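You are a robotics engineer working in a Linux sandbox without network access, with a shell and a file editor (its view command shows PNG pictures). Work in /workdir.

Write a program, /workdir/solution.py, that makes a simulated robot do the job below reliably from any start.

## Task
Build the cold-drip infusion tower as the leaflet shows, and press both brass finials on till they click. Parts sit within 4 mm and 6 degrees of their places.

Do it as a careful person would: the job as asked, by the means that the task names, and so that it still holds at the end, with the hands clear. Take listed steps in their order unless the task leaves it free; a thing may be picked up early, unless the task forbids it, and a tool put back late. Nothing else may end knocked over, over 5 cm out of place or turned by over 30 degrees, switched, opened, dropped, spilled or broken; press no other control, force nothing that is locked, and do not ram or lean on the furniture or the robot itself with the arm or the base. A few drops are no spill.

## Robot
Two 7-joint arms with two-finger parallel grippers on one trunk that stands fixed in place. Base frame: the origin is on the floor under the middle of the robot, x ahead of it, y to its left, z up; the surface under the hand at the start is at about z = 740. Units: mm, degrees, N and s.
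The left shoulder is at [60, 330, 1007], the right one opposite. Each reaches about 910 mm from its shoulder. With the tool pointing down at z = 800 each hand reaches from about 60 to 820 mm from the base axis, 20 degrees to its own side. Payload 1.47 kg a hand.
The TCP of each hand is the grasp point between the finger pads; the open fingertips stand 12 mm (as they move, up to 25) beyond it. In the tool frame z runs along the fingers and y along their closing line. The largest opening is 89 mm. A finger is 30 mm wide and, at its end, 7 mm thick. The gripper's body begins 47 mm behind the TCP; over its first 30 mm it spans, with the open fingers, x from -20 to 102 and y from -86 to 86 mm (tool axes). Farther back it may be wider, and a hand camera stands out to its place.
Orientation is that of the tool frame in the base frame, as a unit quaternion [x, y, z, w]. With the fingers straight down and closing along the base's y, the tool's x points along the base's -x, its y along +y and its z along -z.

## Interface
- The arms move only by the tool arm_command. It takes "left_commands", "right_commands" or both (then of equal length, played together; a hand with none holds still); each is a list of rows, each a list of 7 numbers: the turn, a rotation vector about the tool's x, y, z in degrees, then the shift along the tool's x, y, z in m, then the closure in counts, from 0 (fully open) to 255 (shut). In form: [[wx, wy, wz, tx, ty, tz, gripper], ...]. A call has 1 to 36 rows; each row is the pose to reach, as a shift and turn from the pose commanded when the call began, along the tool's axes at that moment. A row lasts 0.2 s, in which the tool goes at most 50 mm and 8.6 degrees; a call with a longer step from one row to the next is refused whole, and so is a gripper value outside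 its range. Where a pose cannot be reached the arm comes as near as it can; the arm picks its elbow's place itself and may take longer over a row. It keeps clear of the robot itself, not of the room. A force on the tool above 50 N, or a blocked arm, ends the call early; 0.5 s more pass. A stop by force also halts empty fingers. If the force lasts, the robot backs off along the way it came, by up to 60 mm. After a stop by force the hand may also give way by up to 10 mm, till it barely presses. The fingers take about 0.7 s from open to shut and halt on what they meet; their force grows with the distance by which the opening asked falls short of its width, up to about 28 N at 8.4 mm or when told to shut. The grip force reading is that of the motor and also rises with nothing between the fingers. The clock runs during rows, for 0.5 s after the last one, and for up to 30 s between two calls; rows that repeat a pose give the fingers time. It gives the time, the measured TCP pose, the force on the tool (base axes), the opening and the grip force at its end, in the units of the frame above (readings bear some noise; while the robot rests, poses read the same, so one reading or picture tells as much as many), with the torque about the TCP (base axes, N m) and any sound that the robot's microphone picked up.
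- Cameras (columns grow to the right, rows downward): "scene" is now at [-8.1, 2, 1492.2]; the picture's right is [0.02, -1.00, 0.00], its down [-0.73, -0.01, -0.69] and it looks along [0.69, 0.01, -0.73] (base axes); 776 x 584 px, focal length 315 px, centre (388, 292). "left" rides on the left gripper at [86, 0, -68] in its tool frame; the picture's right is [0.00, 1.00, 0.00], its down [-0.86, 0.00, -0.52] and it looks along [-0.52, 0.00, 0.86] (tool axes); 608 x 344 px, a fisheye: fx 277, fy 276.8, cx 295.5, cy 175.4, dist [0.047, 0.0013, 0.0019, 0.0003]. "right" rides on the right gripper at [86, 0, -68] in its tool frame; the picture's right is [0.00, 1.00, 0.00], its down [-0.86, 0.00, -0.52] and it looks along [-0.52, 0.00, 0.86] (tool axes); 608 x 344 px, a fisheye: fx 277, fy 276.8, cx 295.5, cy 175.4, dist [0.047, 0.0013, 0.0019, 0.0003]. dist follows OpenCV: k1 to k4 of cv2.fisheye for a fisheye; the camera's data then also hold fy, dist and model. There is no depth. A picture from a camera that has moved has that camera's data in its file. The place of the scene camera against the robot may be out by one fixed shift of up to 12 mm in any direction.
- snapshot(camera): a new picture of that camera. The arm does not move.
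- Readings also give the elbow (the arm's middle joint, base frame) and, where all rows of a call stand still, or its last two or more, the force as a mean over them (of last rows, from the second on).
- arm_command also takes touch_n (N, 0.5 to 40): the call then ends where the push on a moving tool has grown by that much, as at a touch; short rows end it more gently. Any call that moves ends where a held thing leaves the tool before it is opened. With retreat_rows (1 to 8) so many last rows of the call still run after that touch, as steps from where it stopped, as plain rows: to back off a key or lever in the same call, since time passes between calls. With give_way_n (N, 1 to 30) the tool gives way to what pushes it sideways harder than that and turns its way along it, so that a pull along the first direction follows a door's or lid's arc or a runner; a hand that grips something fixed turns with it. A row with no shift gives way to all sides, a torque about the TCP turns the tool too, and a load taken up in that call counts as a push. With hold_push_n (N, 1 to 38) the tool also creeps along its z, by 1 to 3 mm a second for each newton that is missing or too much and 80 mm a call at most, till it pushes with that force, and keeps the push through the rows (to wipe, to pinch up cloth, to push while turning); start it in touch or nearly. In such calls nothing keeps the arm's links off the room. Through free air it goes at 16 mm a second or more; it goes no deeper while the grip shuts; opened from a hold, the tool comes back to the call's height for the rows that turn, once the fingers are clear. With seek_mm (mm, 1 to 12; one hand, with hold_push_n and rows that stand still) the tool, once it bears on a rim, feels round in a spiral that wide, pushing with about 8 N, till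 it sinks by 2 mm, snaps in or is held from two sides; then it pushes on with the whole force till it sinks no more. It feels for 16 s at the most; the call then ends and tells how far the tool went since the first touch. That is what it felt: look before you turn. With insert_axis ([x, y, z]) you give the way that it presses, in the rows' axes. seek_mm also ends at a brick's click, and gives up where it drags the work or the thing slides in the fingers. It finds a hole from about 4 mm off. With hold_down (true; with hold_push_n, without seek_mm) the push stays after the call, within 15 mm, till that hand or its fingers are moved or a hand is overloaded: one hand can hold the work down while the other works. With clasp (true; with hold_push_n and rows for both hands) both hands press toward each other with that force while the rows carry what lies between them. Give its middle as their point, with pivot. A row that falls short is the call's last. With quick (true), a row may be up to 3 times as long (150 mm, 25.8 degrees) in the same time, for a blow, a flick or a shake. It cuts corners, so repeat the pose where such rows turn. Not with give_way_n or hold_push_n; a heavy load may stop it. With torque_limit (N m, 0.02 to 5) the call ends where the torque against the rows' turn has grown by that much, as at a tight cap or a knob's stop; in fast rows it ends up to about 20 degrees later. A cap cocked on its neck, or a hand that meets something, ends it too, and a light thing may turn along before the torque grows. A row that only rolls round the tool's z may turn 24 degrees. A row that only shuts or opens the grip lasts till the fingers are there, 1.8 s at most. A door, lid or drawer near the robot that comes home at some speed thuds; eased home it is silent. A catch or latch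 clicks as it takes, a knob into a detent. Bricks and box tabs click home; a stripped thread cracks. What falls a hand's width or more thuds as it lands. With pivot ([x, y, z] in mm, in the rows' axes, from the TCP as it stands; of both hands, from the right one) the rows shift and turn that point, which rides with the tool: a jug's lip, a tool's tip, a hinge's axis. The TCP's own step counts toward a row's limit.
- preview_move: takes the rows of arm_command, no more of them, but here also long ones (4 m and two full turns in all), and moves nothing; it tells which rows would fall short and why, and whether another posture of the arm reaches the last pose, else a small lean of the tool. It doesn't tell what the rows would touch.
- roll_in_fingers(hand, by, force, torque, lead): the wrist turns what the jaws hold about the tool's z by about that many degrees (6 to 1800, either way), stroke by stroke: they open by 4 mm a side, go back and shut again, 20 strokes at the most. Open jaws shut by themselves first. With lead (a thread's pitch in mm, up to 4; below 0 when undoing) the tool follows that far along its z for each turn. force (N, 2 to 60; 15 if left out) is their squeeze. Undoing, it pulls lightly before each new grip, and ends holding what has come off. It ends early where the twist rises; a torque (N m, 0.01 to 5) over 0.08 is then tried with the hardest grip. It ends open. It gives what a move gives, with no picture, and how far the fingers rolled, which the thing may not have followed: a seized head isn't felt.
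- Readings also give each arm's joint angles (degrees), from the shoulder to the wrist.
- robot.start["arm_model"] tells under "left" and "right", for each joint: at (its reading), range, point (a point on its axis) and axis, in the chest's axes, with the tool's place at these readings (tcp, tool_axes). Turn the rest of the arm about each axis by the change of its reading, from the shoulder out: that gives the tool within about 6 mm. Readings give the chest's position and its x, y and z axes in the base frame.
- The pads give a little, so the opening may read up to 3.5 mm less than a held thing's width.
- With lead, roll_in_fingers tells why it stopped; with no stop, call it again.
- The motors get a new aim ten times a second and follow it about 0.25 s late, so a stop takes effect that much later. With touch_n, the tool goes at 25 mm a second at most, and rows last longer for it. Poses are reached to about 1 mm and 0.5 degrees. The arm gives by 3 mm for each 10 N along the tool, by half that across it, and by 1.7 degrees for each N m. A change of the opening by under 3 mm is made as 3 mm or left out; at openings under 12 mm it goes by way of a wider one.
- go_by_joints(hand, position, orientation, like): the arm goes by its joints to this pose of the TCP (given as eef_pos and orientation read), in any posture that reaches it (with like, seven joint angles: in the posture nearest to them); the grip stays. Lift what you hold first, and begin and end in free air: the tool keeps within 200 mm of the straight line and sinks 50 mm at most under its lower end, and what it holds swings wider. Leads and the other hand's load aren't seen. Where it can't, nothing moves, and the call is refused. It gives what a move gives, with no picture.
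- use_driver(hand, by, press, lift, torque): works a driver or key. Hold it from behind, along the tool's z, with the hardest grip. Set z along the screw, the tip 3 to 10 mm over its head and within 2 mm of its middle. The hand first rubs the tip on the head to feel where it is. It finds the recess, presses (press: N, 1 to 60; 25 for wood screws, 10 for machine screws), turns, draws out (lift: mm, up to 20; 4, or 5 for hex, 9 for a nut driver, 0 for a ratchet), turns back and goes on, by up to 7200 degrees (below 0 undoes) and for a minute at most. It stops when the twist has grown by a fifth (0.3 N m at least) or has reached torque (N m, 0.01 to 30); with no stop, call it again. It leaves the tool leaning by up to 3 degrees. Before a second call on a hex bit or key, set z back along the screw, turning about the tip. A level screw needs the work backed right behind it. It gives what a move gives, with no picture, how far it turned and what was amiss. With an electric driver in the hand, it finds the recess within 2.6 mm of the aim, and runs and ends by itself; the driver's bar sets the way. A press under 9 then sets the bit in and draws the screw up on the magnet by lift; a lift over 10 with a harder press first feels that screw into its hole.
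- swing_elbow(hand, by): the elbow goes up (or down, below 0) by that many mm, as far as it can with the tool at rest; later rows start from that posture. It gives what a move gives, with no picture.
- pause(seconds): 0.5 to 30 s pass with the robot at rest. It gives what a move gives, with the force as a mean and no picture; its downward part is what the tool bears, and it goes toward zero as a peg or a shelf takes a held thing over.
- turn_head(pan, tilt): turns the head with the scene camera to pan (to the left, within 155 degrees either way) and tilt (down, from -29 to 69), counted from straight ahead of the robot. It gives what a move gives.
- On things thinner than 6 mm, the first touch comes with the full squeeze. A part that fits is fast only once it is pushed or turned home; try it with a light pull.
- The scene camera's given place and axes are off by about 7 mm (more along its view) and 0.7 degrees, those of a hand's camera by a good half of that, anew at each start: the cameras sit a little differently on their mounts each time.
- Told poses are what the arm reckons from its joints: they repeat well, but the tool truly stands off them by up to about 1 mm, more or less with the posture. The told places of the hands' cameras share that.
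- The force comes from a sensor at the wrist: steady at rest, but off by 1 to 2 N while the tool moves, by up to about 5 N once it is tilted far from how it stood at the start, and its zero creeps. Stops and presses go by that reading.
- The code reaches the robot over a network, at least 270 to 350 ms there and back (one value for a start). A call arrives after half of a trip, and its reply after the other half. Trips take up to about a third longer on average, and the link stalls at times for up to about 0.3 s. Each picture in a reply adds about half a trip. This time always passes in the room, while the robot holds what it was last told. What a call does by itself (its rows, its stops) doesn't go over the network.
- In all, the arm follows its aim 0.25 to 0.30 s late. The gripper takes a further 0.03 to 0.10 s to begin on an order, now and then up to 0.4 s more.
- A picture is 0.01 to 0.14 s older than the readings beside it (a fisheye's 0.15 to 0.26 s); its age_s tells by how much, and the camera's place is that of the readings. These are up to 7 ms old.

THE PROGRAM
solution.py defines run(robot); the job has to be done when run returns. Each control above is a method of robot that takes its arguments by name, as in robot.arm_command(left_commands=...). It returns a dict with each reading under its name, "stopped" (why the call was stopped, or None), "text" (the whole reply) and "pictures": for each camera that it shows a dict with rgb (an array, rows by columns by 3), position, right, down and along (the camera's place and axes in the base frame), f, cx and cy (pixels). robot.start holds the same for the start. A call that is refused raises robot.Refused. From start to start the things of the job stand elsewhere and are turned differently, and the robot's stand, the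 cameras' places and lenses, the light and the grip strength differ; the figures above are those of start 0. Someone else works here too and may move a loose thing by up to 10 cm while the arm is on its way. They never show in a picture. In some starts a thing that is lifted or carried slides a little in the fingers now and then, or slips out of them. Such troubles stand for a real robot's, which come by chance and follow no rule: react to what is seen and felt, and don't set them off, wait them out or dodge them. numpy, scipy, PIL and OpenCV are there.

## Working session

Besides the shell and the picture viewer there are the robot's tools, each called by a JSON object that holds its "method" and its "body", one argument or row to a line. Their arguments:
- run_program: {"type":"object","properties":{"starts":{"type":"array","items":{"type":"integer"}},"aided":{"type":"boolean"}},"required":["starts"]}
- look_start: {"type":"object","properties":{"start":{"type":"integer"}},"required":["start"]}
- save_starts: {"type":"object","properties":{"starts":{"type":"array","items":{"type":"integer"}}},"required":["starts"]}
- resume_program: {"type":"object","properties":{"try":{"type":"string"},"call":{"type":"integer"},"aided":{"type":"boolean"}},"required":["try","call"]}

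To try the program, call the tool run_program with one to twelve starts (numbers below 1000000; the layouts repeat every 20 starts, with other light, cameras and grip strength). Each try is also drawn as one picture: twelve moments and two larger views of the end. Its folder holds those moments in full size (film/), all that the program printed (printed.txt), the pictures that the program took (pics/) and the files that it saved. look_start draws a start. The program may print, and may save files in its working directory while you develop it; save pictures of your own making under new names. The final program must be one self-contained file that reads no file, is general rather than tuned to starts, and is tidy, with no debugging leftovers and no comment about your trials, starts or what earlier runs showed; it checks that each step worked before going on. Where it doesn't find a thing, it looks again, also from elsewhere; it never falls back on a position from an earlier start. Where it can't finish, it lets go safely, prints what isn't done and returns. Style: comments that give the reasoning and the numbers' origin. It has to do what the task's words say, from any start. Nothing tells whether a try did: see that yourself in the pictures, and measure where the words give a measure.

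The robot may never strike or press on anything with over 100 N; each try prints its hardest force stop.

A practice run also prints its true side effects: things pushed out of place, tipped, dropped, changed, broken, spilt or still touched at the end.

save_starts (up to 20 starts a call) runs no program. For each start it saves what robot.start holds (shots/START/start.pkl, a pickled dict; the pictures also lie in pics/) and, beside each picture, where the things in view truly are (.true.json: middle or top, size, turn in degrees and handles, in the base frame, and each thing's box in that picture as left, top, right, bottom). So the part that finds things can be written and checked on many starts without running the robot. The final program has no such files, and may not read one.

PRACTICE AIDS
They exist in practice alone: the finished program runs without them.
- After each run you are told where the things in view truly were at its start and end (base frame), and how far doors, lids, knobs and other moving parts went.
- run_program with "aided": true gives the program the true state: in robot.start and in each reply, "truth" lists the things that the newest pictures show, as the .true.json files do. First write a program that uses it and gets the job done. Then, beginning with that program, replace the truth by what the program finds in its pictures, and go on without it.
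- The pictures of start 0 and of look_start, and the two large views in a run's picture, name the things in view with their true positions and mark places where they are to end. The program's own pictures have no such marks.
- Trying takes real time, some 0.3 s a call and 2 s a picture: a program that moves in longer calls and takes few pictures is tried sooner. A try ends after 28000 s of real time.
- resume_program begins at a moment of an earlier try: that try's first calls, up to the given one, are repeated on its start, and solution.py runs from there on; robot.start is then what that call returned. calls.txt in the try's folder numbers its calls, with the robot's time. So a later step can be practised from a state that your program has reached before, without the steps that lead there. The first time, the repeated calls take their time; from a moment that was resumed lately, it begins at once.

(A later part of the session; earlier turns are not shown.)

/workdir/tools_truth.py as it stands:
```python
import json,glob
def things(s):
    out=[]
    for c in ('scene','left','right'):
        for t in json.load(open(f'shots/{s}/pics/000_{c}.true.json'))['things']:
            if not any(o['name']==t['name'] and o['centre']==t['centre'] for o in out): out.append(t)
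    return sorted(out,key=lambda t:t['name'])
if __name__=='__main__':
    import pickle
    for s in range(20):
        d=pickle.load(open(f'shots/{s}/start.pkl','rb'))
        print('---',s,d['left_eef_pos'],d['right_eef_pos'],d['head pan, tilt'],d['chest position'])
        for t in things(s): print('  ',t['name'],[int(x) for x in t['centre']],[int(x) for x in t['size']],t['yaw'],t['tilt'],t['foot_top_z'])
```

{"method": "run_program", "body": {
  "starts": [221,223,225,226,227,230,232,233,235,236,237,238],
  "aided": true
}}

```text
start 221: the program ran to its end; ended at 660 s after 303 calls; force stops 0; side effects: none; picture: runs/032_start221/film.png
truly, at the start (base frame, mm): tower base middle [577.0, -7.0, 753.0], turned -85.0 degrees; long post middle [678.0, 357.0, 832.0], turned -91.0 degrees; short post middle [676.0, 257.0, 801.0], turned -91.0 degrees; ring shelf middle [420.0, 287.0, 746.0], turned 93.0 degrees; long post middle [677.0, 307.0, 832.0], turned -91.0 degrees; short post middle [675.0, 207.0, 801.0], turned -91.0 degrees; ring shelf middle [559.0, 216.0, 746.0], turned -96.0 degrees; infusion chamber middle [653.0, -180.0, 808.0], turned -128.0 degrees; steel filter middle [374.0, 117.0, 783.0], turned -6.0 degrees; drip reservoir middle [778.0, -306.0, 785.0], turned -159.0 degrees; wooden lid middle [427.0, -2.0, 753.0], turned -67.0 degrees; catch flask middle [441.0, -285.0, 773.0], turned 145.0 degrees; brass finial middle [443.0, 110.0, 751.0], turned 0.0 degrees; brass finial middle [682.0, 36.0, 751.0], turned 19.0 degrees; post holder middle [677.0, 282.0, 753.0], turned -91.0 degrees; glassware holder middle [626.0, -215.0, 757.0], turned -128.0 degrees
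truly, at the end (base frame, mm): tower base middle [577.0, -7.0, 753.0], turned -85.0 degrees; long post middle [583.0, -70.0, 832.0], turned -131.0 degrees; short post middle [571.0, 57.0, 947.0], turned -41.0 degrees; ring shelf middle [577.0, -6.0, 978.0], turned 95.0 degrees; long post middle [571.0, 57.0, 832.0], turned -41.0 degrees; short post middle [583.0, -70.0, 947.0], turned -116.0 degrees; ring shelf middle [578.0, -6.0, 894.0], turned -85.0 degrees; infusion chamber middle [578.0, -5.0, 876.0], turned -108.0 degrees; steel filter middle [578.0, -5.0, 889.0], turned -32.0 degrees; drip reservoir middle [578.0, -6.0, 981.0], turned -124.0 degrees; wooden lid middle [578.0, -6.0, 1032.0], turned -61.0 degrees; catch flask middle [577.0, -7.0, 790.0], turned -180.0 degrees; brass finial middle [583.0, -70.0, 1001.0], turned 125.0 degrees; brass finial middle [571.0, 57.0, 1001.0], turned -25.0 degrees
The tower is built.
calls 303 cpu 114

start 223: the program ran to its end; ended at 981 s after 427 calls; force stops 0; side effects: none; picture: runs/032_start223/film.png
truly, at the start (base frame, mm): tower base middle [557.0, 48.0, 753.0], turned 179.0 degrees; long post middle [688.0, 309.0, 832.0], turned -98.0 degrees; short post middle [674.0, 210.0, 801.0], turned -98.0 degrees; ring shelf middle [429.0, 329.0, 746.0], turned -93.0 degrees; long post middle [681.0, 259.0, 832.0], turned -98.0 degrees; short post middle [667.0, 160.0, 801.0], turned -98.0 degrees; ring shelf middle [622.0, 447.0, 746.0], turned -55.0 degrees; infusion chamber middle [608.0, -133.0, 808.0], turned -86.0 degrees; steel filter middle [701.0, 66.0, 783.0], turned 77.0 degrees; drip reservoir middle [855.0, -90.0, 784.0], turned -127.0 degrees; wooden lid middle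 [417.0, -221.0, 753.0], turned 116.0 degrees; catch flask middle [482.0, -119.0, 773.0], turned 161.0 degrees; brass finial middle [401.0, 102.0, 751.0], turned -77.0 degrees; brass finial middle [395.0, -64.0, 751.0], turned -10.0 degrees; post holder middle [677.0, 234.0, 753.0], turned -98.0 degrees; glassware holder middle [611.0, -178.0, 757.0], turned -86.0 degrees
truly, at the end (base frame, mm): tower base middle [557.0, 48.0, 753.0], turned 179.0 degrees; long post middle [621.0, 47.0, 833.0], turned 170.0 degrees; short post middle [494.0, 49.0, 948.0], turned -114.0 degrees; ring shelf middle [558.0, 48.0, 978.0], turned 179.0 degrees; long post middle [493.0, 49.0, 833.0], turned -113.0 degrees; short post middle [621.0, 47.0, 947.0], turned -54.0 degrees; ring shelf middle [557.0, 47.0, 894.0], turned 179.0 degrees; infusion chamber middle [558.0, 47.0, 876.0], turned -57.0 degrees; steel filter middle [557.0, 47.0, 889.0], turned 75.0 degrees; drip reservoir middle [814.0, -21.0, 769.0], turned -153.0 degrees; wooden lid middle [417.0, -221.0, 753.0], turned 116.0 degrees; catch flask middle [557.0, 47.0, 790.0], turned -168.0 degrees; brass finial middle [621.0, 47.0, 1001.0], turned -17.0 degrees; brass finial middle [494.0, 49.0, 1001.0], turned 136.0 degrees
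Trouble: the drip reservoir has slipped out of the fingers.
Trouble: no drip reservoir is to be seen.
Trouble: no grasp brings the drip reservoir to its place.
Trouble: no drip reservoir is to be seen.
Trouble: no drip reservoir is to be seen.
Trouble: no drip reservoir is to be seen.
Not done: drip reservoir, wooden lid.
calls 427 cpu 524

start 225: the program ran to its end; ended at 654 s after 301 calls; force stops 0; side effects: none; picture: runs/032_start225/film.png
truly, at the start (base frame, mm): tower base middle [484.0, -26.0, 753.0], turned -91.0 degrees; long post middle [554.0, 266.0, 832.0], turned -101.0 degrees; short post middle [536.0, 168.0, 801.0], turned -101.0 degrees; ring shelf middle [382.0, 268.0, 746.0], turned 116.0 degrees; long post middle [545.0, 217.0, 832.0], turned -101.0 degrees; short post middle [527.0, 119.0, 801.0], turned -101.0 degrees; ring shelf middle [334.0, 10.0, 746.0], turned 85.0 degrees; infusion chamber middle [554.0, -203.0, 808.0], turned -77.0 degrees; steel filter middle [347.0, -139.0, 783.0], turned -41.0 degrees; drip reservoir middle [342.0, -252.0, 784.0], turned -107.0 degrees; wooden lid middle [384.0, -371.0, 753.0], turned -11.0 degrees; catch flask middle [550.0, -435.0, 773.0], turned -158.0 degrees; brass finial middle [462.0, -191.0, 751.0], turned 124.0 degrees; brass finial middle [588.0, -102.0, 751.0], turned -28.0 degrees; post holder middle [540.0, 192.0, 753.0], turned -101.0 degrees; glassware holder middle [564.0, -246.0, 757.0], turned -77.0 degrees
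truly, at the end (base frame, mm): tower base middle [484.0, -26.0, 753.0], turned -91.0 degrees; long post middle [483.0, -90.0, 833.0], turned -131.0 degrees; short post middle [483.0, -89.0, 947.0], turned -131.0 degrees; ring shelf middle [484.0, -26.0, 978.0], turned 89.0 degrees; long post middle [485.0, 38.0, 832.0], turned -56.0 degrees; short post middle [485.0, 38.0, 947.0], turned -146.0 degrees; ring shelf middle [484.0, -26.0, 894.0], turned 89.0 degrees; infusion chamber middle [485.0, -26.0, 876.0], turned -63.0 degrees; steel filter middle [484.0, -26.0, 889.0], turned -12.0 degrees; drip reservoir middle [484.0, -26.0, 981.0], turned -78.0 degrees; wooden lid middle [485.0, -25.0, 1032.0], turned 33.0 degrees; catch flask middle [484.0, -25.0, 790.0], turned -84.0 degrees; brass finial middle [485.0, 38.0, 1001.0], turned 74.0 degrees; brass finial middle [483.0, -89.0, 1001.0], turned -131.0 degrees
The tower is built.
calls 301 cpu 106

start 226: the program ran to its end; ended at 594 s after 281 calls; force stops 0; side effects: none; picture: runs/032_start226/film.png
truly, at the start (base frame, mm): tower base middle [594.0, 10.0, 753.0], turned -92.0 degrees; long post middle [748.0, 384.0, 832.0], turned -90.0 degrees; short post middle [748.0, 284.0, 801.0], turned -90.0 degrees; ring shelf middle [483.0, 368.0, 746.0], turned 117.0 degrees; long post middle [748.0, 334.0, 832.0], turned -90.0 degrees; short post middle [748.0, 234.0, 801.0], turned -90.0 degrees; ring shelf middle [661.0, 276.0, 746.0], turned 89.0 degrees; infusion chamber middle [695.0, -197.0, 808.0], turned -80.0 degrees; steel filter middle [538.0, 185.0, 783.0], turned -160.0 degrees; drip reservoir middle [769.0, 75.0, 784.0], turned -50.0 degrees; wooden lid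 middle [485.0, -307.0, 753.0], turned 42.0 degrees; catch flask middle [507.0, -182.0, 773.0], turned 178.0 degrees; brass finial middle [461.0, -99.0, 751.0], turned 97.0 degrees; brass finial middle [608.0, -134.0, 751.0], turned 46.0 degrees; post holder middle [748.0, 309.0, 753.0], turned -90.0 degrees; glassware holder middle [702.0, -242.0, 757.0], turned -80.0 degrees
truly, at the end (base frame, mm): tower base middle [594.0, 10.0, 753.0], turned -92.0 degrees; long post middle [592.0, -54.0, 832.0], turned -146.0 degrees; short post middle [597.0, 74.0, 947.0], turned -47.0 degrees; ring shelf middle [595.0, 10.0, 894.0], turned 88.0 degrees; long post middle [597.0, 74.0, 832.0], turned -47.0 degrees; short post middle [592.0, -54.0, 947.0], turned -122.0 degrees; ring shelf middle [594.0, 10.0, 978.0], turned 88.0 degrees; infusion chamber middle [596.0, 11.0, 876.0], turned -71.0 degrees; steel filter middle [596.0, 11.0, 889.0], turned -177.0 degrees; drip reservoir middle [594.0, 10.0, 981.0], turned -21.0 degrees; wooden lid middle [594.0, 11.0, 1032.0], turned 7.0 degrees; catch flask middle [594.0, 10.0, 790.0], turned -155.0 degrees; brass finial middle [592.0, -54.0, 1001.0], turned 132.0 degrees; brass finial middle [597.0, 74.0, 1001.0], turned 65.0 degrees
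The tower is built.
calls 281 cpu 71

start 227: the program ran to its end; ended at 723 s after 317 calls; force stops 0; side effects: none; picture: runs/032_start227/film.png
truly, at the start (base frame, mm): tower base middle [688.0, -40.0, 753.0], turned -5.0 degrees; long post middle [763.0, 233.0, 832.0], turned -102.0 degrees; short post middle [743.0, 135.0, 801.0], turned -102.0 degrees; ring shelf middle [549.0, 130.0, 746.0], turned 95.0 degrees; long post middle [753.0, 184.0, 832.0], turned -102.0 degrees; short post middle [733.0, 86.0, 801.0], turned -102.0 degrees; ring shelf middle [573.0, 356.0, 746.0], turned 70.0 degrees; infusion chamber middle [701.0, -298.0, 808.0], turned -96.0 degrees; steel filter middle [462.0, -11.0, 783.0], turned 2.0 degrees; drip reservoir middle [807.0, -402.0, 785.0], turned -69.0 degrees; wooden lid middle [533.0, -374.0, 753.0], turned 62.0 degrees; catch flask middle [533.0, -268.0, 773.0], turned 159.0 degrees; brass finial middle [686.0, -179.0, 751.0], turned -100.0 degrees; brass finial middle [476.0, -134.0, 751.0], turned -90.0 degrees; glassware holder middle [696.0, -343.0, 757.0], turned -96.0 degrees
truly, at the end (base frame, mm): tower base middle [688.0, -40.0, 753.0], turned -5.0 degrees; long post middle [752.0, -46.0, 832.0], turned -122.0 degrees; short post middle [625.0, -35.0, 947.0], turned -62.0 degrees; ring shelf middle [688.0, -41.0, 894.0], turned -5.0 degrees; long post middle [624.0, -35.0, 832.0], turned -62.0 degrees; short post middle [752.0, -46.0, 947.0], turned -92.0 degrees; ring shelf middle [688.0, -41.0, 978.0], turned -5.0 degrees; infusion chamber middle [688.0, -40.0, 876.0], turned -72.0 degrees; steel filter middle [688.0, -40.0, 889.0], turned -4.0 degrees; drip reservoir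 middle [688.0, -41.0, 981.0], turned -44.0 degrees; wooden lid middle [689.0, -41.0, 1032.0], turned 161.0 degrees; catch flask middle [688.0, -41.0, 790.0], turned 168.0 degrees; brass finial middle [752.0, -46.0, 1001.0], turned -31.0 degrees; brass finial middle [625.0, -35.0, 1001.0], turned -4.0 degrees
The tower is built.
calls 317 cpu 209

start 230: the program ran to its end; ended at 702 s after 323 calls; force stops 0; side effects: none; picture: runs/032_start230/film.png
truly, at the start (base frame, mm): tower base middle [439.0, 17.0, 753.0], turned -85.0 degrees; long post middle [552.0, 360.0, 832.0], turned -85.0 degrees; short post middle [561.0, 261.0, 801.0], turned -85.0 degrees; ring shelf middle [267.0, 330.0, 746.0], turned 115.0 degrees; long post middle [556.0, 310.0, 832.0], turned -85.0 degrees; short post middle [565.0, 211.0, 801.0], turned -85.0 degrees; ring shelf middle [434.0, 430.0, 746.0], turned -111.0 degrees; infusion chamber middle [518.0, -140.0, 808.0], turned -90.0 degrees; steel filter middle [543.0, -347.0, 783.0], turned -101.0 degrees; drip reservoir middle [668.0, -264.0, 785.0], turned 16.0 degrees; wooden lid middle [337.0, -214.0, 753.0], turned -93.0 degrees; catch flask middle [299.0, 65.0, 773.0], turned 85.0 degrees; brass finial middle [473.0, 200.0, 751.0], turned -22.0 degrees; brass finial middle [552.0, -2.0, 751.0], turned -87.0 degrees; glassware holder middle [518.0, -185.0, 757.0], turned -90.0 degrees; infusion tower leaflet middle [764.0, 37.0, 873.0], turned -94.0 degrees
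truly, at the end (base frame, mm): tower base middle [439.0, 17.0, 753.0], turned -85.0 degrees; long post middle [445.0, -47.0, 832.0], turned -125.0 degrees; short post middle [445.0, -48.0, 947.0], turned -114.0 degrees; ring shelf middle [439.0, 16.0, 978.0], turned -85.0 degrees; long post middle [434.0, 80.0, 832.0], turned -60.0 degrees; short post middle [434.0, 80.0, 947.0], turned -51.0 degrees; ring shelf middle [440.0, 17.0, 894.0], turned 95.0 degrees; infusion chamber middle [440.0, 17.0, 876.0], turned -88.0 degrees; steel filter middle [440.0, 16.0, 889.0], turned -51.0 degrees; drip reservoir middle [439.0, 16.0, 981.0], turned 51.0 degrees; wooden lid middle [439.0, 16.0, 1032.0], turned -75.0 degrees; catch flask middle [440.0, 17.0, 790.0], turned 61.0 degrees; brass finial middle [434.0, 80.0, 1001.0], turned -41.0 degrees; brass finial middle [445.0, -48.0, 1001.0], turned 85.0 degrees
The tower is built.
calls 323 cpu 112

start 232: the program ran to its end; ended at 731 s after 338 calls; force stops 0; side effects: none; picture: runs/032_start232/film.png
truly, at the start (base frame, mm): tower base middle [403.0, -29.0, 753.0], turned -88.0 degrees; long post middle [534.0, 321.0, 832.0], turned -101.0 degrees; short post middle [514.0, 223.0, 801.0], turned -101.0 degrees; ring shelf middle [290.0, 192.0, 746.0], turned -101.0 degrees; long post middle [524.0, 272.0, 832.0], turned -101.0 degrees; short post middle [505.0, 174.0, 801.0], turned -101.0 degrees; ring shelf middle [413.0, 187.0, 746.0], turned -90.0 degrees; infusion chamber middle [481.0, -249.0, 808.0], turned -84.0 degrees; steel filter middle [273.0, -157.0, 783.0], turned 11.0 degrees; drip reservoir middle [277.0, -384.0, 785.0], turned 107.0 degrees; wooden lid middle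 [297.0, -251.0, 753.0], turned -109.0 degrees; catch flask middle [261.0, 40.0, 773.0], turned -137.0 degrees; brass finial middle [360.0, -170.0, 751.0], turned 143.0 degrees; brass finial middle [506.0, -30.0, 751.0], turned -143.0 degrees; post holder middle [519.0, 248.0, 753.0], turned -101.0 degrees; glassware holder middle [486.0, -293.0, 757.0], turned -84.0 degrees
truly, at the end (base frame, mm): tower base middle [403.0, -29.0, 753.0], turned -88.0 degrees; long post middle [401.0, 35.0, 832.0], turned 155.0 degrees; short post middle [406.0, -93.0, 947.0], turned -144.0 degrees; ring shelf middle [404.0, -29.0, 894.0], turned -88.0 degrees; long post middle [406.0, -93.0, 832.0], turned -160.0 degrees; short post middle [401.0, 35.0, 947.0], turned -115.0 degrees; ring shelf middle [404.0, -29.0, 978.0], turned -88.0 degrees; infusion chamber middle [404.0, -28.0, 876.0], turned -67.0 degrees; steel filter middle [404.0, -28.0, 889.0], turned 43.0 degrees; drip reservoir middle [403.0, -30.0, 981.0], turned -176.0 degrees; wooden lid middle [404.0, -29.0, 1032.0], turned -77.0 degrees; catch flask middle [403.0, -29.0, 790.0], turned -135.0 degrees; brass finial middle [401.0, 35.0, 1001.0], turned -43.0 degrees; brass finial middle [406.0, -93.0, 1001.0], turned 93.0 degrees
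The tower is built.
calls 338 cpu 124

start 233: the program ran to its end; ended at 699 s after 316 calls; force stops 0; side effects: none; picture: runs/032_start233/film.png
truly, at the start (base frame, mm): tower base middle [618.0, 10.0, 753.0], turned -90.0 degrees; long post middle [748.0, 381.0, 832.0], turned -83.0 degrees; short post middle [760.0, 282.0, 801.0], turned -83.0 degrees; ring shelf middle [474.0, 225.0, 746.0], turned -112.0 degrees; long post middle [754.0, 332.0, 832.0], turned -83.0 degrees; short post middle [766.0, 232.0, 801.0], turned -83.0 degrees; ring shelf middle [625.0, 260.0, 746.0], turned 70.0 degrees; infusion chamber middle [728.0, -221.0, 808.0], turned -78.0 degrees; steel filter middle [581.0, -140.0, 783.0], turned -84.0 degrees; drip reservoir middle [760.0, 14.0, 784.0], turned 63.0 degrees; wooden lid middle [485.0, -347.0, 753.0], turned 155.0 degrees; catch flask middle [477.0, -240.0, 773.0], turned 53.0 degrees; brass finial middle [513.0, -106.0, 751.0], turned -130.0 degrees; brass finial middle [713.0, -102.0, 751.0], turned 59.0 degrees; glassware holder middle [737.0, -265.0, 757.0], turned -78.0 degrees
truly, at the end (base frame, mm): tower base middle [618.0, 10.0, 753.0], turned -90.0 degrees; long post middle [618.0, 75.0, 832.0], turned -21.0 degrees; short post middle [618.0, 74.0, 947.0], turned -53.0 degrees; ring shelf middle [619.0, 10.0, 894.0], turned -90.0 degrees; long post middle [618.0, -54.0, 832.0], turned -128.0 degrees; short post middle [618.0, -54.0, 947.0], turned -113.0 degrees; ring shelf middle [618.0, 11.0, 978.0], turned 90.0 degrees; infusion chamber middle [619.0, 10.0, 876.0], turned -63.0 degrees; steel filter middle [620.0, 10.0, 889.0], turned -55.0 degrees; drip reservoir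 middle [617.0, 11.0, 981.0], turned -12.0 degrees; wooden lid middle [618.0, 11.0, 1032.0], turned -101.0 degrees; catch flask middle [618.0, 11.0, 790.0], turned 67.0 degrees; brass finial middle [618.0, 74.0, 1001.0], turned 60.0 degrees; brass finial middle [618.0, -54.0, 1001.0], turned -164.0 degrees
The tower is built.
calls 316 cpu 130

start 235: the program ran to its end; ended at 596 s after 286 calls; force stops 0; side effects: none; picture: runs/032_start235/film.png
truly, at the start (base frame, mm): tower base middle [582.0, -52.0, 753.0], turned 86.0 degrees; long post middle [582.0, 335.0, 832.0], turned -89.0 degrees; short post middle [584.0, 235.0, 801.0], turned -89.0 degrees; ring shelf middle [343.0, 150.0, 746.0], turned -102.0 degrees; long post middle [583.0, 285.0, 832.0], turned -89.0 degrees; short post middle [585.0, 185.0, 801.0], turned -89.0 degrees; ring shelf middle [478.0, 188.0, 746.0], turned -105.0 degrees; infusion chamber middle [574.0, -284.0, 808.0], turned -95.0 degrees; steel filter middle [323.0, -136.0, 783.0], turned -120.0 degrees; drip reservoir middle [563.0, -482.0, 769.0], turned -4.0 degrees; wooden lid middle [347.0, -416.0, 753.0], turned -115.0 degrees; catch flask middle [392.0, -269.0, 773.0], turned -119.0 degrees; brass finial middle [393.0, -104.0, 751.0], turned -172.0 degrees; brass finial middle [443.0, -191.0, 751.0], turned -175.0 degrees; glassware holder middle [570.0, -329.0, 757.0], turned -95.0 degrees; peach concentrate bottle middle [448.0, -550.0, 784.0], turned -87.0 degrees
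truly, at the end (base frame, mm): tower base middle [582.0, -52.0, 753.0], turned 86.0 degrees; long post middle [578.0, -116.0, 832.0], turned -133.0 degrees; short post middle [578.0, -116.0, 947.0], turned -124.0 degrees; ring shelf middle [582.0, -52.0, 894.0], turned -94.0 degrees; long post middle [587.0, 12.0, 832.0], turned -48.0 degrees; short post middle [587.0, 12.0, 947.0], turned -49.0 degrees; ring shelf middle [582.0, -52.0, 978.0], turned -94.0 degrees; infusion chamber middle [583.0, -51.0, 876.0], turned -70.0 degrees; steel filter middle [584.0, -51.0, 889.0], turned -110.0 degrees; drip reservoir middle [582.0, -53.0, 981.0], turned 72.0 degrees; wooden lid middle [582.0, -53.0, 1032.0], turned 62.0 degrees; catch flask middle [582.0, -52.0, 790.0], turned -78.0 degrees; brass finial middle [587.0, 12.0, 1001.0], turned 41.0 degrees; brass finial middle [578.0, -116.0, 1001.0], turned -153.0 degrees
The tower is built.
calls 286 cpu 97

start 236: the program ran to its end; ended at 971 s after 407 calls; force stops 0; side effects: none; picture: runs/032_start236/film.png
truly, at the start (base frame, mm): tower base middle [373.0, -41.0, 753.0], turned 178.0 degrees; long post middle [598.0, 257.0, 832.0], turned -95.0 degrees; short post middle [590.0, 158.0, 801.0], turned -95.0 degrees; ring shelf middle [317.0, 209.0, 746.0], turned -44.0 degrees; long post middle [594.0, 208.0, 832.0], turned -95.0 degrees; short post middle [585.0, 108.0, 801.0], turned -95.0 degrees; ring shelf middle [475.0, 343.0, 746.0], turned -82.0 degrees; infusion chamber middle [583.0, -278.0, 808.0], turned -95.0 degrees; steel filter middle [568.0, -6.0, 783.0], turned 100.0 degrees; drip reservoir middle [560.0, -97.0, 784.0], turned 3.0 degrees; wooden lid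 middle [428.0, -370.0, 753.0], turned -52.0 degrees; catch flask middle [369.0, -257.0, 773.0], turned 147.0 degrees; brass finial middle [406.0, 62.0, 751.0], turned 11.0 degrees; brass finial middle [640.0, -120.0, 751.0], turned -57.0 degrees; glassware holder middle [579.0, -323.0, 757.0], turned -95.0 degrees; post holder middle [592.0, 183.0, 753.0], turned -95.0 degrees
truly, at the end (base frame, mm): tower base middle [373.0, -41.0, 753.0], turned 178.0 degrees; long post middle [309.0, -39.0, 832.0], turned -141.0 degrees; short post middle [309.0, -38.0, 947.0], turned -142.0 degrees; ring shelf middle [373.0, -41.0, 978.0], turned -2.0 degrees; long post middle [437.0, -44.0, 832.0], turned -62.0 degrees; short post middle [437.0, -44.0, 947.0], turned -125.0 degrees; ring shelf middle [372.0, -41.0, 894.0], turned 177.0 degrees; infusion chamber middle [373.0, -41.0, 876.0], turned -53.0 degrees; steel filter middle [374.0, -41.0, 889.0], turned 82.0 degrees; drip reservoir middle [373.0, -40.0, 981.0], turned 0.0 degrees; wooden lid middle [374.0, -40.0, 1032.0], turned -9.0 degrees; catch flask middle [373.0, -42.0, 790.0], turned 115.0 degrees; brass finial middle [437.0, -44.0, 1001.0], turned -138.0 degrees; brass finial middle [309.0, -38.0, 1001.0], turned -167.0 degrees
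Trouble: the short post has slipped out of the fingers.
The tower is built.
calls 407 cpu 402

start 237: the program ran to its end; ended at 758 s after 352 calls; force stops 0; side effects: none; picture: runs/032_start237/film.png
truly, at the start (base frame, mm): tower base middle [688.0, -56.0, 753.0], turned -56.0 degrees; long post middle [760.0, 251.0, 832.0], turned -96.0 degrees; short post middle [750.0, 151.0, 801.0], turned -96.0 degrees; ring shelf middle [445.0, 207.0, 746.0], turned -90.0 degrees; long post middle [755.0, 201.0, 832.0], turned -96.0 degrees; short post middle [745.0, 102.0, 801.0], turned -96.0 degrees; ring shelf middle [607.0, 168.0, 746.0], turned 42.0 degrees; infusion chamber middle [735.0, -277.0, 808.0], turned -83.0 degrees; steel filter middle [458.0, 32.0, 783.0], turned -51.0 degrees; drip reservoir middle [517.0, -68.0, 785.0], turned -115.0 degrees; wooden lid middle [558.0, -431.0, 753.0], turned -72.0 degrees; catch flask middle [527.0, -311.0, 773.0], turned -135.0 degrees; brass finial middle [445.0, 95.0, 751.0], turned -38.0 degrees; brass finial middle [456.0, -309.0, 751.0], turned 176.0 degrees; post holder middle [752.0, 176.0, 753.0], turned -96.0 degrees; glassware holder middle [741.0, -322.0, 757.0], turned -83.0 degrees
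truly, at the end (base frame, mm): tower base middle [688.0, -56.0, 753.0], turned -56.0 degrees; long post middle [653.0, -4.0, 832.0], turned -62.0 degrees; short post middle [723.0, -109.0, 947.0], turned -37.0 degrees; ring shelf middle [689.0, -56.0, 894.0], turned -56.0 degrees; long post middle [724.0, -110.0, 832.0], turned -87.0 degrees; short post middle [653.0, -4.0, 947.0], turned -61.0 degrees; ring shelf middle [688.0, -57.0, 978.0], turned -56.0 degrees; infusion chamber middle [688.0, -56.0, 876.0], turned -80.0 degrees; steel filter middle [688.0, -55.0, 889.0], turned -67.0 degrees; drip reservoir middle [688.0, -56.0, 981.0], turned -97.0 degrees; wooden lid middle [687.0, -57.0, 1032.0], turned -101.0 degrees; catch flask middle [689.0, -57.0, 790.0], turned -130.0 degrees; brass finial middle [653.0, -4.0, 1001.0], turned -10.0 degrees; brass finial middle [723.0, -109.0, 1001.0], turned 169.0 degrees
Trouble: the catch flask has slipped out of the fingers.
The tower is built.
calls 352 cpu 120

start 238: the program ran to its end; ended at 664 s after 298 calls; force stops 0; side effects: none; picture: runs/032_start238/film.png
truly, at the start (base frame, mm): tower base middle [562.0, -112.0, 753.0], turned 175.0 degrees; long post middle [707.0, 305.0, 832.0], turned -90.0 degrees; short post middle [708.0, 205.0, 801.0], turned -90.0 degrees; ring shelf middle [476.0, 113.0, 746.0], turned -30.0 degrees; long post middle [707.0, 255.0, 832.0], turned -90.0 degrees; short post middle [708.0, 155.0, 801.0], turned -90.0 degrees; ring shelf middle [600.0, 320.0, 746.0], turned 77.0 degrees; infusion chamber middle [685.0, -238.0, 808.0], turned -92.0 degrees; steel filter middle [708.0, 49.0, 783.0], turned -75.0 degrees; drip reservoir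 middle [615.0, -412.0, 784.0], turned 170.0 degrees; wooden lid middle [566.0, -263.0, 753.0], turned 119.0 degrees; catch flask middle [440.0, -425.0, 773.0], turned -13.0 degrees; brass finial middle [478.0, -236.0, 751.0], turned -33.0 degrees; brass finial middle [703.0, -146.0, 751.0], turned 55.0 degrees; post holder middle [708.0, 230.0, 753.0], turned -90.0 degrees; anise extract bottle middle [458.0, -550.0, 784.0], turned -96.0 degrees
truly, at the end (base frame, mm): tower base middle [562.0, -112.0, 753.0], turned 175.0 degrees; long post middle [626.0, -118.0, 833.0], turned -125.0 degrees; short post middle [499.0, -107.0, 948.0], turned -64.0 degrees; ring shelf middle [562.0, -112.0, 894.0], turned -5.0 degrees; long post middle [499.0, -107.0, 833.0], turned -65.0 degrees; short post middle [626.0, -118.0, 947.0], turned -139.0 degrees; ring shelf middle [563.0, -113.0, 978.0], turned -5.0 degrees; infusion chamber middle [562.0, -112.0, 876.0], turned -82.0 degrees; steel filter middle [562.0, -111.0, 889.0], turned -80.0 degrees; drip reservoir middle [562.0, -113.0, 981.0], turned -166.0 degrees; wooden lid middle [562.0, -113.0, 1032.0], turned 129.0 degrees; catch flask middle [562.0, -113.0, 790.0], turned 11.0 degrees; brass finial middle [626.0, -118.0, 1001.0], turned -172.0 degrees; brass finial middle [499.0, -107.0, 1001.0], turned 25.0 degrees
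The tower is built.
calls 298 cpu 109
```

```bash
cd /workdir; grep -n -A60 "PICK drip" runs/032_start223/dev.txt | cut -c1-220 | head -120; ls runs/032_start223 | tr '\n' ' '
```

```text
200:PICK drip reservoir right 151.0 [45 70] [   2.   52.   10.   80.  110.   33. -137.] call 258
201-   look 0.5 moved [ 0.4 -0.7 -0. ] False err[0.1 0.8 0.7] lean 0.1/0
202-   near 0.53 moved [-0.2 -0.1 -0. ] err[-0.1  0.7  0.7] lean 0.3/0 False
203-   grip 51.1 [-0.  -0.2  0.1 -0.2 -0.6  0.5]
204-Trouble: the drip reservoir has slipped out of the fingers.
205-  base [np.float64(0.49874658958673146), np.float64(0.5743709606050525)] err[-0.3  0.5 -0. ] lean 0.0/0 dyaw 0.1
206-   base 0.71 err[-0.4  0.7 -0. ] lean 0.0/0 dyaw 0.2
207-   set long post 0.74 [ 0.2  0.  -0.1  0.1  0.5  0.5] err[-0.4  1.1 -0. ] lean 0.2/0
208-   set long post 0.86 [ 0.   0.1 -0.6  0.3 -0.3  2.4] err[0.  0.2 1.9] lean 0.1/0
209-   set ring shelf 0.55 [ 0.5  0.2 -0.1 -0.1 -0.6  0.1] err[-0.2  0.8  0.1] lean 0.5/0 dyaw 0.3
210-   set infusion chamber 0.47 [-0.5 -0.3 -1.8  0.9 -0.9  0.4] err[-0.5  0.3  0.4] lean 0.6/0
211-   set short post 0.68 [ 0.4 -0.1  0.4  0.1  1.3  0.2] err[-0.1  0.9  0.7] lean 0.4/0
212-   set short post 0.68 [ 0.2  0.1 -1.1  0.5  0.5  1. ] err[-0.6 -0.1  0.5] lean 0.3/0
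213-   set ring shelf 0.68 [ 0.   0.2 -0.1  0.2  0.8 -0.2] err[-0.6  0.9 -0.2] lean 0.2/0 dyaw 0.4
214-   set finial 0.63 [-0.1 -0.5 -0.1 -0.2 -0.4 -1.4] err[0.1 0.9 0.1] lean 0.5/0
215-   set finial 0.58 [ 0.5  0.5 -0.7  0.3 -0.3 -1.2] err[-0.2  0.1  0.3] lean 0.7/0
216-  survey wooden lid [0.51, 0.22, 0.17] [(64, False), (24, True)] err[0.2 0.6 0.6] lean 0.2/0
217-  survey drip reservoir [0.04, 0.04, 0.04] [] err[-167.4 -380.3  -14.7] lean 73.9/0 (old)
218-Trouble: no drip reservoir is to be seen.
219-  base [np.float64(0.42924183963640133), np.float64(0.6059178260914839)] err[-0.4  0.2 -0. ] lean 0.0/0 dyaw -0.1
220-   base 0.68 err[-0.6  0.3 -0. ] lean 0.0/0 dyaw 0.1
221-   set long post 0.71 [ 0.4  0.1 -0.1 -0.   0.6  1.1] err[-0.5  0.4  0.6] lean 0.4/0
222-   set long post 0.86 [0.1 0.2 0.9 0.2 0.1 2.4] err[-0.1  0.2  1.9] lean 0.2/0
223-   set ring shelf 0.58 [ 0.5  0.3  0.2 -0.3 -0.2  0. ] err[-0.5  0.7  0. ] lean 0.6/0 dyaw 0.2
224-   set infusion chamber 0.5 [-0.2  1.2 -0.  -1.  -0.4  0.6] err[-1.5  0.3  0.6] lean 1.2/0
225-   set short post 0.63 [-0.1 -0.5 -0.1  0.5  0.9  0.2] err[-0.3  0.7  0.7] lean 0.5/0
226-   set short post 0.66 [ 0.2  0.1 -0.2  0.8  0.7  1. ] err[-0.6 -0.   0.5] lean 0.2/0
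227-   set ring shelf 0.68 [ 0.3  0.3 -0.1  0.2  0.4 -0.2] err[-0.8  0.7 -0.2] lean 0.4/0 dyaw 0.5
228-   set finial 0.6 [-0.3 -0.6 -0.2 -0.1 -0.7 -1.9] err[-0.1  0.5 -0.4] lean 0.7/0
229-   set finial 0.61 [ 0.  -0.7 -0.   0.4 -0.3 -1.1] err[-0.6 -0.1  0.4] lean 0.7/0
230-  survey wooden lid [0.51, 0.24, 0.19] [(64, False), (24, True)] err[0.3 1.2 0.6] lean 0.1/0
231-  survey drip reservoir [0.05, 0.05, 0.05] [] err[-15.9  22.   15.8] lean 0.1/77 (old)
232:PICK drip reservoir right 170.0 [60 70] [   5.   52.   10.   82.  100.   41. -133.] call 331
233-   look 0.77 moved [ 16.3 -21.2 -15.4] False err[0.4 0.8 0.4] lean 77.0/77
234-SPOT inf inf [[  0.    0.    1. ]
235- [557.2  48.7 936.7]]
236-Trouble: no grasp brings the drip reservoir to its place.
237-  base [np.float64(0.4825543826899762), np.float64(0.5470111483891056)] err[-0.6  0.4 -0. ] lean 0.0/0 dyaw 0.1
238-   base 0.71 err[-0.4  0.5 -0. ] lean 0.0/0 dyaw 0.2
239-   set long post 0.71 [0.8 0.1 0.1 0.1 0.7 0.4] err[-0.2  0.2 -0.1] lean 0.8/0
240-   set long post 0.84 [0.2 0.  2.  0.4 0.  2.5] err[0.  0.1 2. ] lean 0.2/0
241-   set ring shelf 0.55 [ 0.4  0.2  0.4 -0.3  0.2  0.2] err[-0.3  0.6  0.2] lean 0.4/0 dyaw 0.1
242-   set infusion chamber 0.48 [-0.4  0.6  0.2 -0.4 -0.9  0.6] err[-1.2  0.   0.6] lean 0.7/0
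243-   set short post 0.66 [0.  0.  0.2 0.2 1.  0.4] err[-0.1  0.5  0.9] lean 0.0/0
244-   set short post 0.63 [ 0.2  0.1 -0.2  0.6  0.8  1. ] err[-0.5  0.1  0.5] lean 0.3/0
245-   set ring shelf 0.7 [-0.1  0.2  0.   0.3  0.3 -0.1] err[-0.4  0.4 -0.1] lean 0.2/0 dyaw 0.4
246-   set finial 0.62 [-0.  -1.6 -0.5 -0.2 -0.4 -1.4] err[-0.   0.4  0.1] lean 1.6/0
247-   set finial 0.6 [ 0.6  0.5 -0.8 -0.  -0.3 -1.3] err[-0.2 -0.4  0.2] lean 0.8/0
248-  survey wooden lid [0.5, 0.22, 0.18] [(64, False), (24, True)] err[0.3 0.6 0.6] lean 0.2/0
249-  survey drip reservoir [0.04, 0.04, 0.04] [] err[-202.2 -377.6  -12.5] lean 95.3/0 (old)
250-Trouble: no drip reservoir is to be seen.
251-  base [np.float64(0.5046660528188147), np.float64(0.5837163973279202)] err[-0.6  0.4 -0. ] lean 0.0/0 dyaw 0.0
252-   base 0.72 err[-0.6  0.6 -0. ] lean 0.0/0 dyaw 0.2
253-   set long post 0.74 [0.4 0.1 0.  0.2 0.7 0.7] err[-0.4  0.8  0.2] lean 0.4/0
254-   set long post 0.86 [ 0.1  0.1 -0.9  0.4  0.   2.2] err[-0.   0.3  1.7] lean 0.2/0
255-   set ring shelf 0.56 [ 0.6  0.1  0.2 -0.2 -0.2 -0. ] err[-0.2  0.8 -0. ] lean 0.6/0 dyaw 0.3
256-   set infusion chamber 0.44 [ 0.4  0.1 -0.   0.4  0.6  0.5] err[-0.7  1.   0.5] lean 0.4/0
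257-   set short post 0.67 [ 0.2 -0.2 -0.2  0.1  1.1  0.1] err[-0.2  0.9  0.6] lean 0.3/0
258-   set short post 0.66 [ 0.4 -0.1 -1.5  0.7  0.9  0.7] err[-0.5  0.1  0.2] lean 0.4/0
259-   set ring shelf 0.69 [ 0.2  0.2 -0.1  0.3  0.6 -0.2] err[-0.6  0.9 -0.2] lean 0.2/0 dyaw 0.5
260-   set finial 0.67 [ 0.3 -0.5 -0.  -0.1 -0.4 -1.7] err[ 0.1  0.8 -0.2] lean 0.6/0
261-   set finial 0.58 [ 0.2 -0.4 -0.6  0.2 -0.3 -1.4] err[-0.5  0.1  0.1] lean 0.5/0
262-  survey wooden lid [0.5, 0.22, 0.19] [(64, False), (24, True)] err[0.1 1.3 0.6] lean 0.1/0
263-  survey drip reservoir [0.04, 0.04, 0.03] [] err[-166.5 -379.1  -14.7] lean 73.5/0 (old)
264-Trouble: no drip reservoir is to be seen.
265-  base [np.float64(0.44877537666451806), np.float64(0.5656972974456158)] err[-0.4  0.2 -0. ] lean 0.0/0 dyaw -0.2
266-   base 0.67 err[-0.4  0.2 -0. ] lean 0.0/0 dyaw 0.1
267-   set long post 0.68 [-0.3 -0.  -0.2  0.2  0.4  1. ] err[-0.3  1.1  0.5] lean 0.3/0
268-   set long post 0.83 [0.3 0.1 1.2 0.3 0.3 2.4] err[0.1 0.1 1.9] lean 0.3/0
269-   set ring shelf 0.57 [ 0.5  0.1 -0.8 -0.3 -1.   0.3] err[-0.3  0.5  0.3] lean 0.5/0 dyaw 0.2
270-   set infusion chamber 0.48 [ 0.3  0.6 -0.  -0.3  0.3  0.7] err[-1.1  0.5  0.7] lean 0.7/0
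271-   set short post 0.63 [ 0.2  0.1 -0.2  0.3  1.2  0.7] err[0.  0.5 1.2] lean 0.2/0
272-   set short post 0.66 [ 0.6  0.2 -0.1  0.7  0.6  1.1] err[-0.5 -0.5  0.6] lean 0.6/0
273-   set ring shelf 0.69 [ 0.1  0.2 -0.2  0.   0.9  0.1] err[-0.6  0.6  0.1] lean 0.3/0 dyaw 0.5
274-   set finial 0.62 [-0.3 -0.9  0.2 -0.  -0.6 -1.3] err[0.2 0.5 0.2] lean 0.9/0
275-   set finial 0.58 [-0.3 -0.4 -0.   0.2 -0.5 -1. ] err[-0.5 -0.3  0.5] lean 0.5/0
276-  survey wooden lid [0.5, 0.24, 0.17] [(64, False), (24, True)] err[0.  0.7 0.6] lean 0.2/0
277-  survey drip reservoir [0.04, 0.04, 0.04] [] err[-202.3 -376.9  -12.6] lean 93.6/0 (old)
278-Trouble: no drip reservoir is to be seen.
279-Not done: drip reservoir, wooden lid.
280-calls 427 cpu 524
calls.txt ck_0000.pkl ck_0035.pkl ck_0039.pkl ck_0055.pkl ck_0073.pkl ck_0090.pkl ck_0107.pkl ck_0124.pkl ck_0142.pkl ck_0159.pkl ck_0176.pkl ck_0193.pkl ck_0210.pkl ck_0226.pkl ck_0243.pkl ck_0258.pkl ck_0268.pkl ck_0301.pkl ck_0334.pkl ck_0366.pkl ck_0396.pkl dev.txt film film.png log.pkl pics printed.txt solution.py 
```

```bash
cd /workdir && cat ck.py dev.py cl.py moves.py; cat t19.py
```

```text
exec(open('dev.py').read())
class R:
    Refused=Exception
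def loadck(d,n):
    st,calls=pickle.load(open(d+'/log.pkl','rb')); r=R(); r.start=st
    class U(pickle.Unpickler):
        def persistent_load(s,k): return r if k=='robot' else globals()[k]
    b,sure=U(open(f'{d}/ck_{n:04d}.pkl','rb')).load()
    last=[o for nm,kw,o in calls[:n] if nm!='snapshot' and not isinstance(o,str)][-1]
    for a in b.arms: a.reading=last
    return b
import pickle,sys,time,glob,json,os
exec(''.join(open(f).read() for f in sorted(glob.glob('src/[a-y]_*.py'))))
dev_err=dev_text=dev_tip=dev_checkpoint=lambda *a:''; _DEV={'n':0}
from geo import save,plane
np.set_printoptions(precision=2,suppress=True,linewidth=200)
NAMES={'tower base':BASE,'ring shelf':SHELF,'long post':LONG_POST,'short post':SHORT_POST,'brass finial':FINIAL,'catch flask':FLASK,'infusion chamber':CHAMBER,'drip reservoir':RESERVOIR,'steel filter':FILTER,'wooden lid':LID}
def tthing(t):
    sh=NAMES[t['name']]; R=turn(t['yaw']*Z)
    if t['tilt']>30: R=upright_along(np.array([np.sin(np.radians(t['tilt']))*np.cos(np.radians(t['yaw']-90)),np.sin(np.radians(t['tilt']))*np.sin(np.radians(t['yaw']-90)),np.cos(np.radians(t['tilt']))]))
    T=shift(t['centre'])@R@shift(-sh.centre)
    if t['tilt']<3: T[2,3]=t['foot_top_z'][0]
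    return Thing(sh,T)
def truth(s):
    from tools_truth import things
    return [tthing(t) for t in things(s%20) if t['name'] in NAMES]
def loadrun(d,cams=None):
    st,calls=pickle.load(open(d+'/log.pkl','rb')); cams=cams or {h:Camera() for h in SIDE}; last=dict(st); V=[]; files=iter(sorted(glob.glob(d+'/pics/*.png'))[-max(1,sum(n=='snapshot' for n,_,_ in calls)):])
    for i,(n,kw,o) in enumerate(calls):
        if isinstance(o,str): continue
        if n!='snapshot': last=o; continue
        h=kw['camera']; f=next(files)
        if h=='scene': continue
        p=dict(o['pictures'][h]); p['rgb']=cv2.imread(f)[...,::-1].copy()
        T=shift(last[h+'_eef_pos']); T[:3,:3]=Rotation.from_quat(last[h+'_orientation']).as_matrix()
        v=View(p,cams[h],T,last[h+"_width"]); v.width=last[h+"_width"]; v.hand=h; v.n=i+1; v.truth=o.get('truth'); V.append(v)
    return V,cams
def oldview(f,cam,width=89):
    h,p=list(pickle.load(open(f,'rb'))['pictures'].items())[0]
    C=shift(p['position']); C[:3,:3]=np.column_stack([p['right'],p['down'],p['along']])
    M=shift([86.5,0,-68]); M[:3,:3]=np.column_stack([[0,1,0],[-.8558,0,-.5173],[-.5173,0,.8558]])
    v=View(p,cam,C@inverse(M),width); v.hand=h; return v
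def draw(v,things,k=1,crop=None,others=(),gamma=.75):
    im=(255*(v.picture['rgb']/255.)**gamma).astype('u1'); x0=y0=0
    if crop:
        c=v.project(things[0].centre[None])[0]; r=crop if crop>1 else int(things[0].shape.size*290/norm(things[0].centre-v.eye))+6
        x0,y0=int(c[0])-r,int(c[1])-r; im=cv2.warpAffine(im,np.array([[1.,0,-x0],[0,1,-y0]]),(2*r,2*r))
        if k>20: k=k/(2*r)
    im=cv2.resize(im,None,fx=k,fy=k,interpolation=cv2.INTER_CUBIC)
    if not crop:
        for c in cv2.findContours(v.clear,cv2.RETR_LIST,cv2.CHAIN_APPROX_SIMPLE)[0]: cv2.polylines(im,[(c*k).astype('i4')],True,(0,0,255))
    for t in things:
        p,tn=v.model_edges(t,[o for o in [*things,*others] if o is not t])
        if not len(p): continue
        P=apply(t.pose,p); w=v.find_edges(P,tn@t.pose[:3,:3].T,1)[2]
        for u,ww in zip((v.project(P)-[x0,y0]+.5)*k-.5,w): cv2.circle(im,tuple(int(round(a)) for a in u),1 if k>2.5 else 0,(0,255,0) if ww>.4 else (255,0,255),-1)
    return im
def calrun(d):
    """views of a run with calibrated cameras"""
    V,cams=loadrun(d); f=d+'/cal.pkl'
    if os.path.exists(f):
        for h,(c,k) in pickle.load(open(f,'rb')).items(): cams[h].correction=c; cams[h].cast=k
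        return V,cams
    own={h:[v for v in V[:14] if v.hand==h] for h in SIDE}
    for o in own.values(): learn_cast(o)
    base=search(BASE,Volume(V[:14]),[],3)[0][1]
    for o in own.values(): fit(base,o,[0,0,5,10,10,0],reach=6,calibrate=True)
    pickle.dump({h:(c.correction,c.cast) for h,c in cams.items()},open(f,'wb'))
    return V,cams
def vtruth(v,shape=None):
    return [tthing(t) for t in v.truth if t['name'] in NAMES and shape in (None,NAMES[t['name']])]
def sheet(ims,cols,name='v/a.png'):
    h=max(i.shape[0] for i in ims); w=max(i.shape[1] for i in ims)
    ims=[cv2.copyMakeBorder(i,0,h-i.shape[0],0,w-i.shape[1],0) for i in ims]
    ims+= [ims[0]*0]*(-len(ims)%cols)
    cv2.imwrite(name,np.vstack([np.hstack(ims[i:i+cols]) for i in range(0,len(ims),cols)])[...,::-1])
import pickle,sys,numpy as np
np.set_printoptions(precision=0,suppress=True,linewidth=220)
d=sys.argv[1]; a,b=int(sys.argv[2]),int(sys.argv[3])
st,calls=pickle.load(open(d+'/log.pkl','rb'))
for i,(n,kw,o) in enumerate(calls,1):
    if not a<=i<=b: continue
    if isinstance(o,str): print(i,n,kw.get('hand'),np.array(kw.get('position',0)),np.array(kw.get('like',0)),o); continue
    if n=='snapshot': print(i,n,kw); continue
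    h=kw.get('hand') or ('left' if 'left_commands' in kw else 'right')
    tx=[l for l in o['text'].split('\n') if not l.startswith(('left_', 'right_', 'chest', 'head', 'clock', 'stops so', 'left joints', 'right joints')) and 'changed by as much' not in l]
    print(i,n,h,'t',round(o['clock'],1),'like',np.array(kw.get('like',0)),'->',np.array(o[h+'_eef_pos']),np.array(o[h+'_joint angles']),'w',o[h+'_width'],'F',np.array(o[h+'_force']),tx)
import pickle,sys,numpy as np
for d in sys.argv[1:]:
    st,calls=pickle.load(open(d+'/log.pkl','rb')); print('==',d)
    known={}
    for t in st.get('truth') or []: known.setdefault(t['name'],[]).append(t)
    last=st
    for i,(n,kw,o) in enumerate(calls):
        if isinstance(o,str): print(i+1,o); continue
        if n!='snapshot': last=o
        ev=[l for l in o['text'].split('\n') if l.startswith('heard') or 'left the tool' in l or 'limit' in l]
        if ev: print(i+1,n,ev,[np.round(last[h+'_eef_pos']) for h in ('left','right')])
        for t in o.get('truth') or []:
            L=known.setdefault(t['name'],[]); c=np.array(t['centre'])
            hand=min(np.linalg.norm(c-last[h+'_eef_pos']) for h in ('left','right'))
            if not L or min(np.linalg.norm(c-k['centre']) for k in L)>2.5:
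                if hand>90 and i>30: print('  ',i+1,t['name'],t['centre'],t['tilt'],t['yaw'],'hand',round(hand))
                L.append(t)
import sys
src=open('dev.py').read()
exec(src)
if 'under' in sys.argv: exec(open('src/h_job.py').read().replace('tilt < -45','tilt < -125'))
class Fake:
    def __init__(s,n): s.start=pickle.load(open(f'shots/{n}/start.pkl','rb'))
from tools_truth import things as TH
def setup(n):
    b=Builder(Fake(n)); S=b.scene; TT=truth(n); S.seats[0].part=[t for t in TT if t.shape is BASE][0]; S.loose=[t for t in TT if t.shape is not BASE]; S.wall=max(494,max(t.skin[:,1].max() for t in TT)+50)
    C=[]
    for t in TH(n):
        if t['name']=='infusion tower leaflet':
            g=np.mgrid[-210:211:10,-140:141:10].reshape(2,-1).T; C.append(apply(shift(t['centre'])@turn(t['yaw']*Z),np.column_stack([g[:,0],g[:,1]*.42,g[:,1]*.95])))
    if C: S.clutter=np.vstack(C)
    return b,S
if __name__=='__main__':
  for n in [int(a) for a in sys.argv[1:] if a.isdigit()] or range(20):
    b,S=setup(n); t0=time.time(); out=[]
    for seat in S.seats[1:10]:
        parts=[p for p in S.loose if p.shape is seat.shape]
        p=parts[0] if parts else Thing(seat.shape)
        if parts: S.loose.remove(p)
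        p.pose=seat.pose; seat.part=p
    for p in [p for p in S.loose if p.shape is FINIAL]:
        for seat in S.seats[10:12]:
            c,a,_,an,po,_=b.best_plan(S,seat,[p]); out.append(f'{a.name[0]}{c:4.0f}/{an[1]:4.0f}')
        out.append('|')
    print(n,round(time.time()-t0),' '.join(out),flush=True)
```

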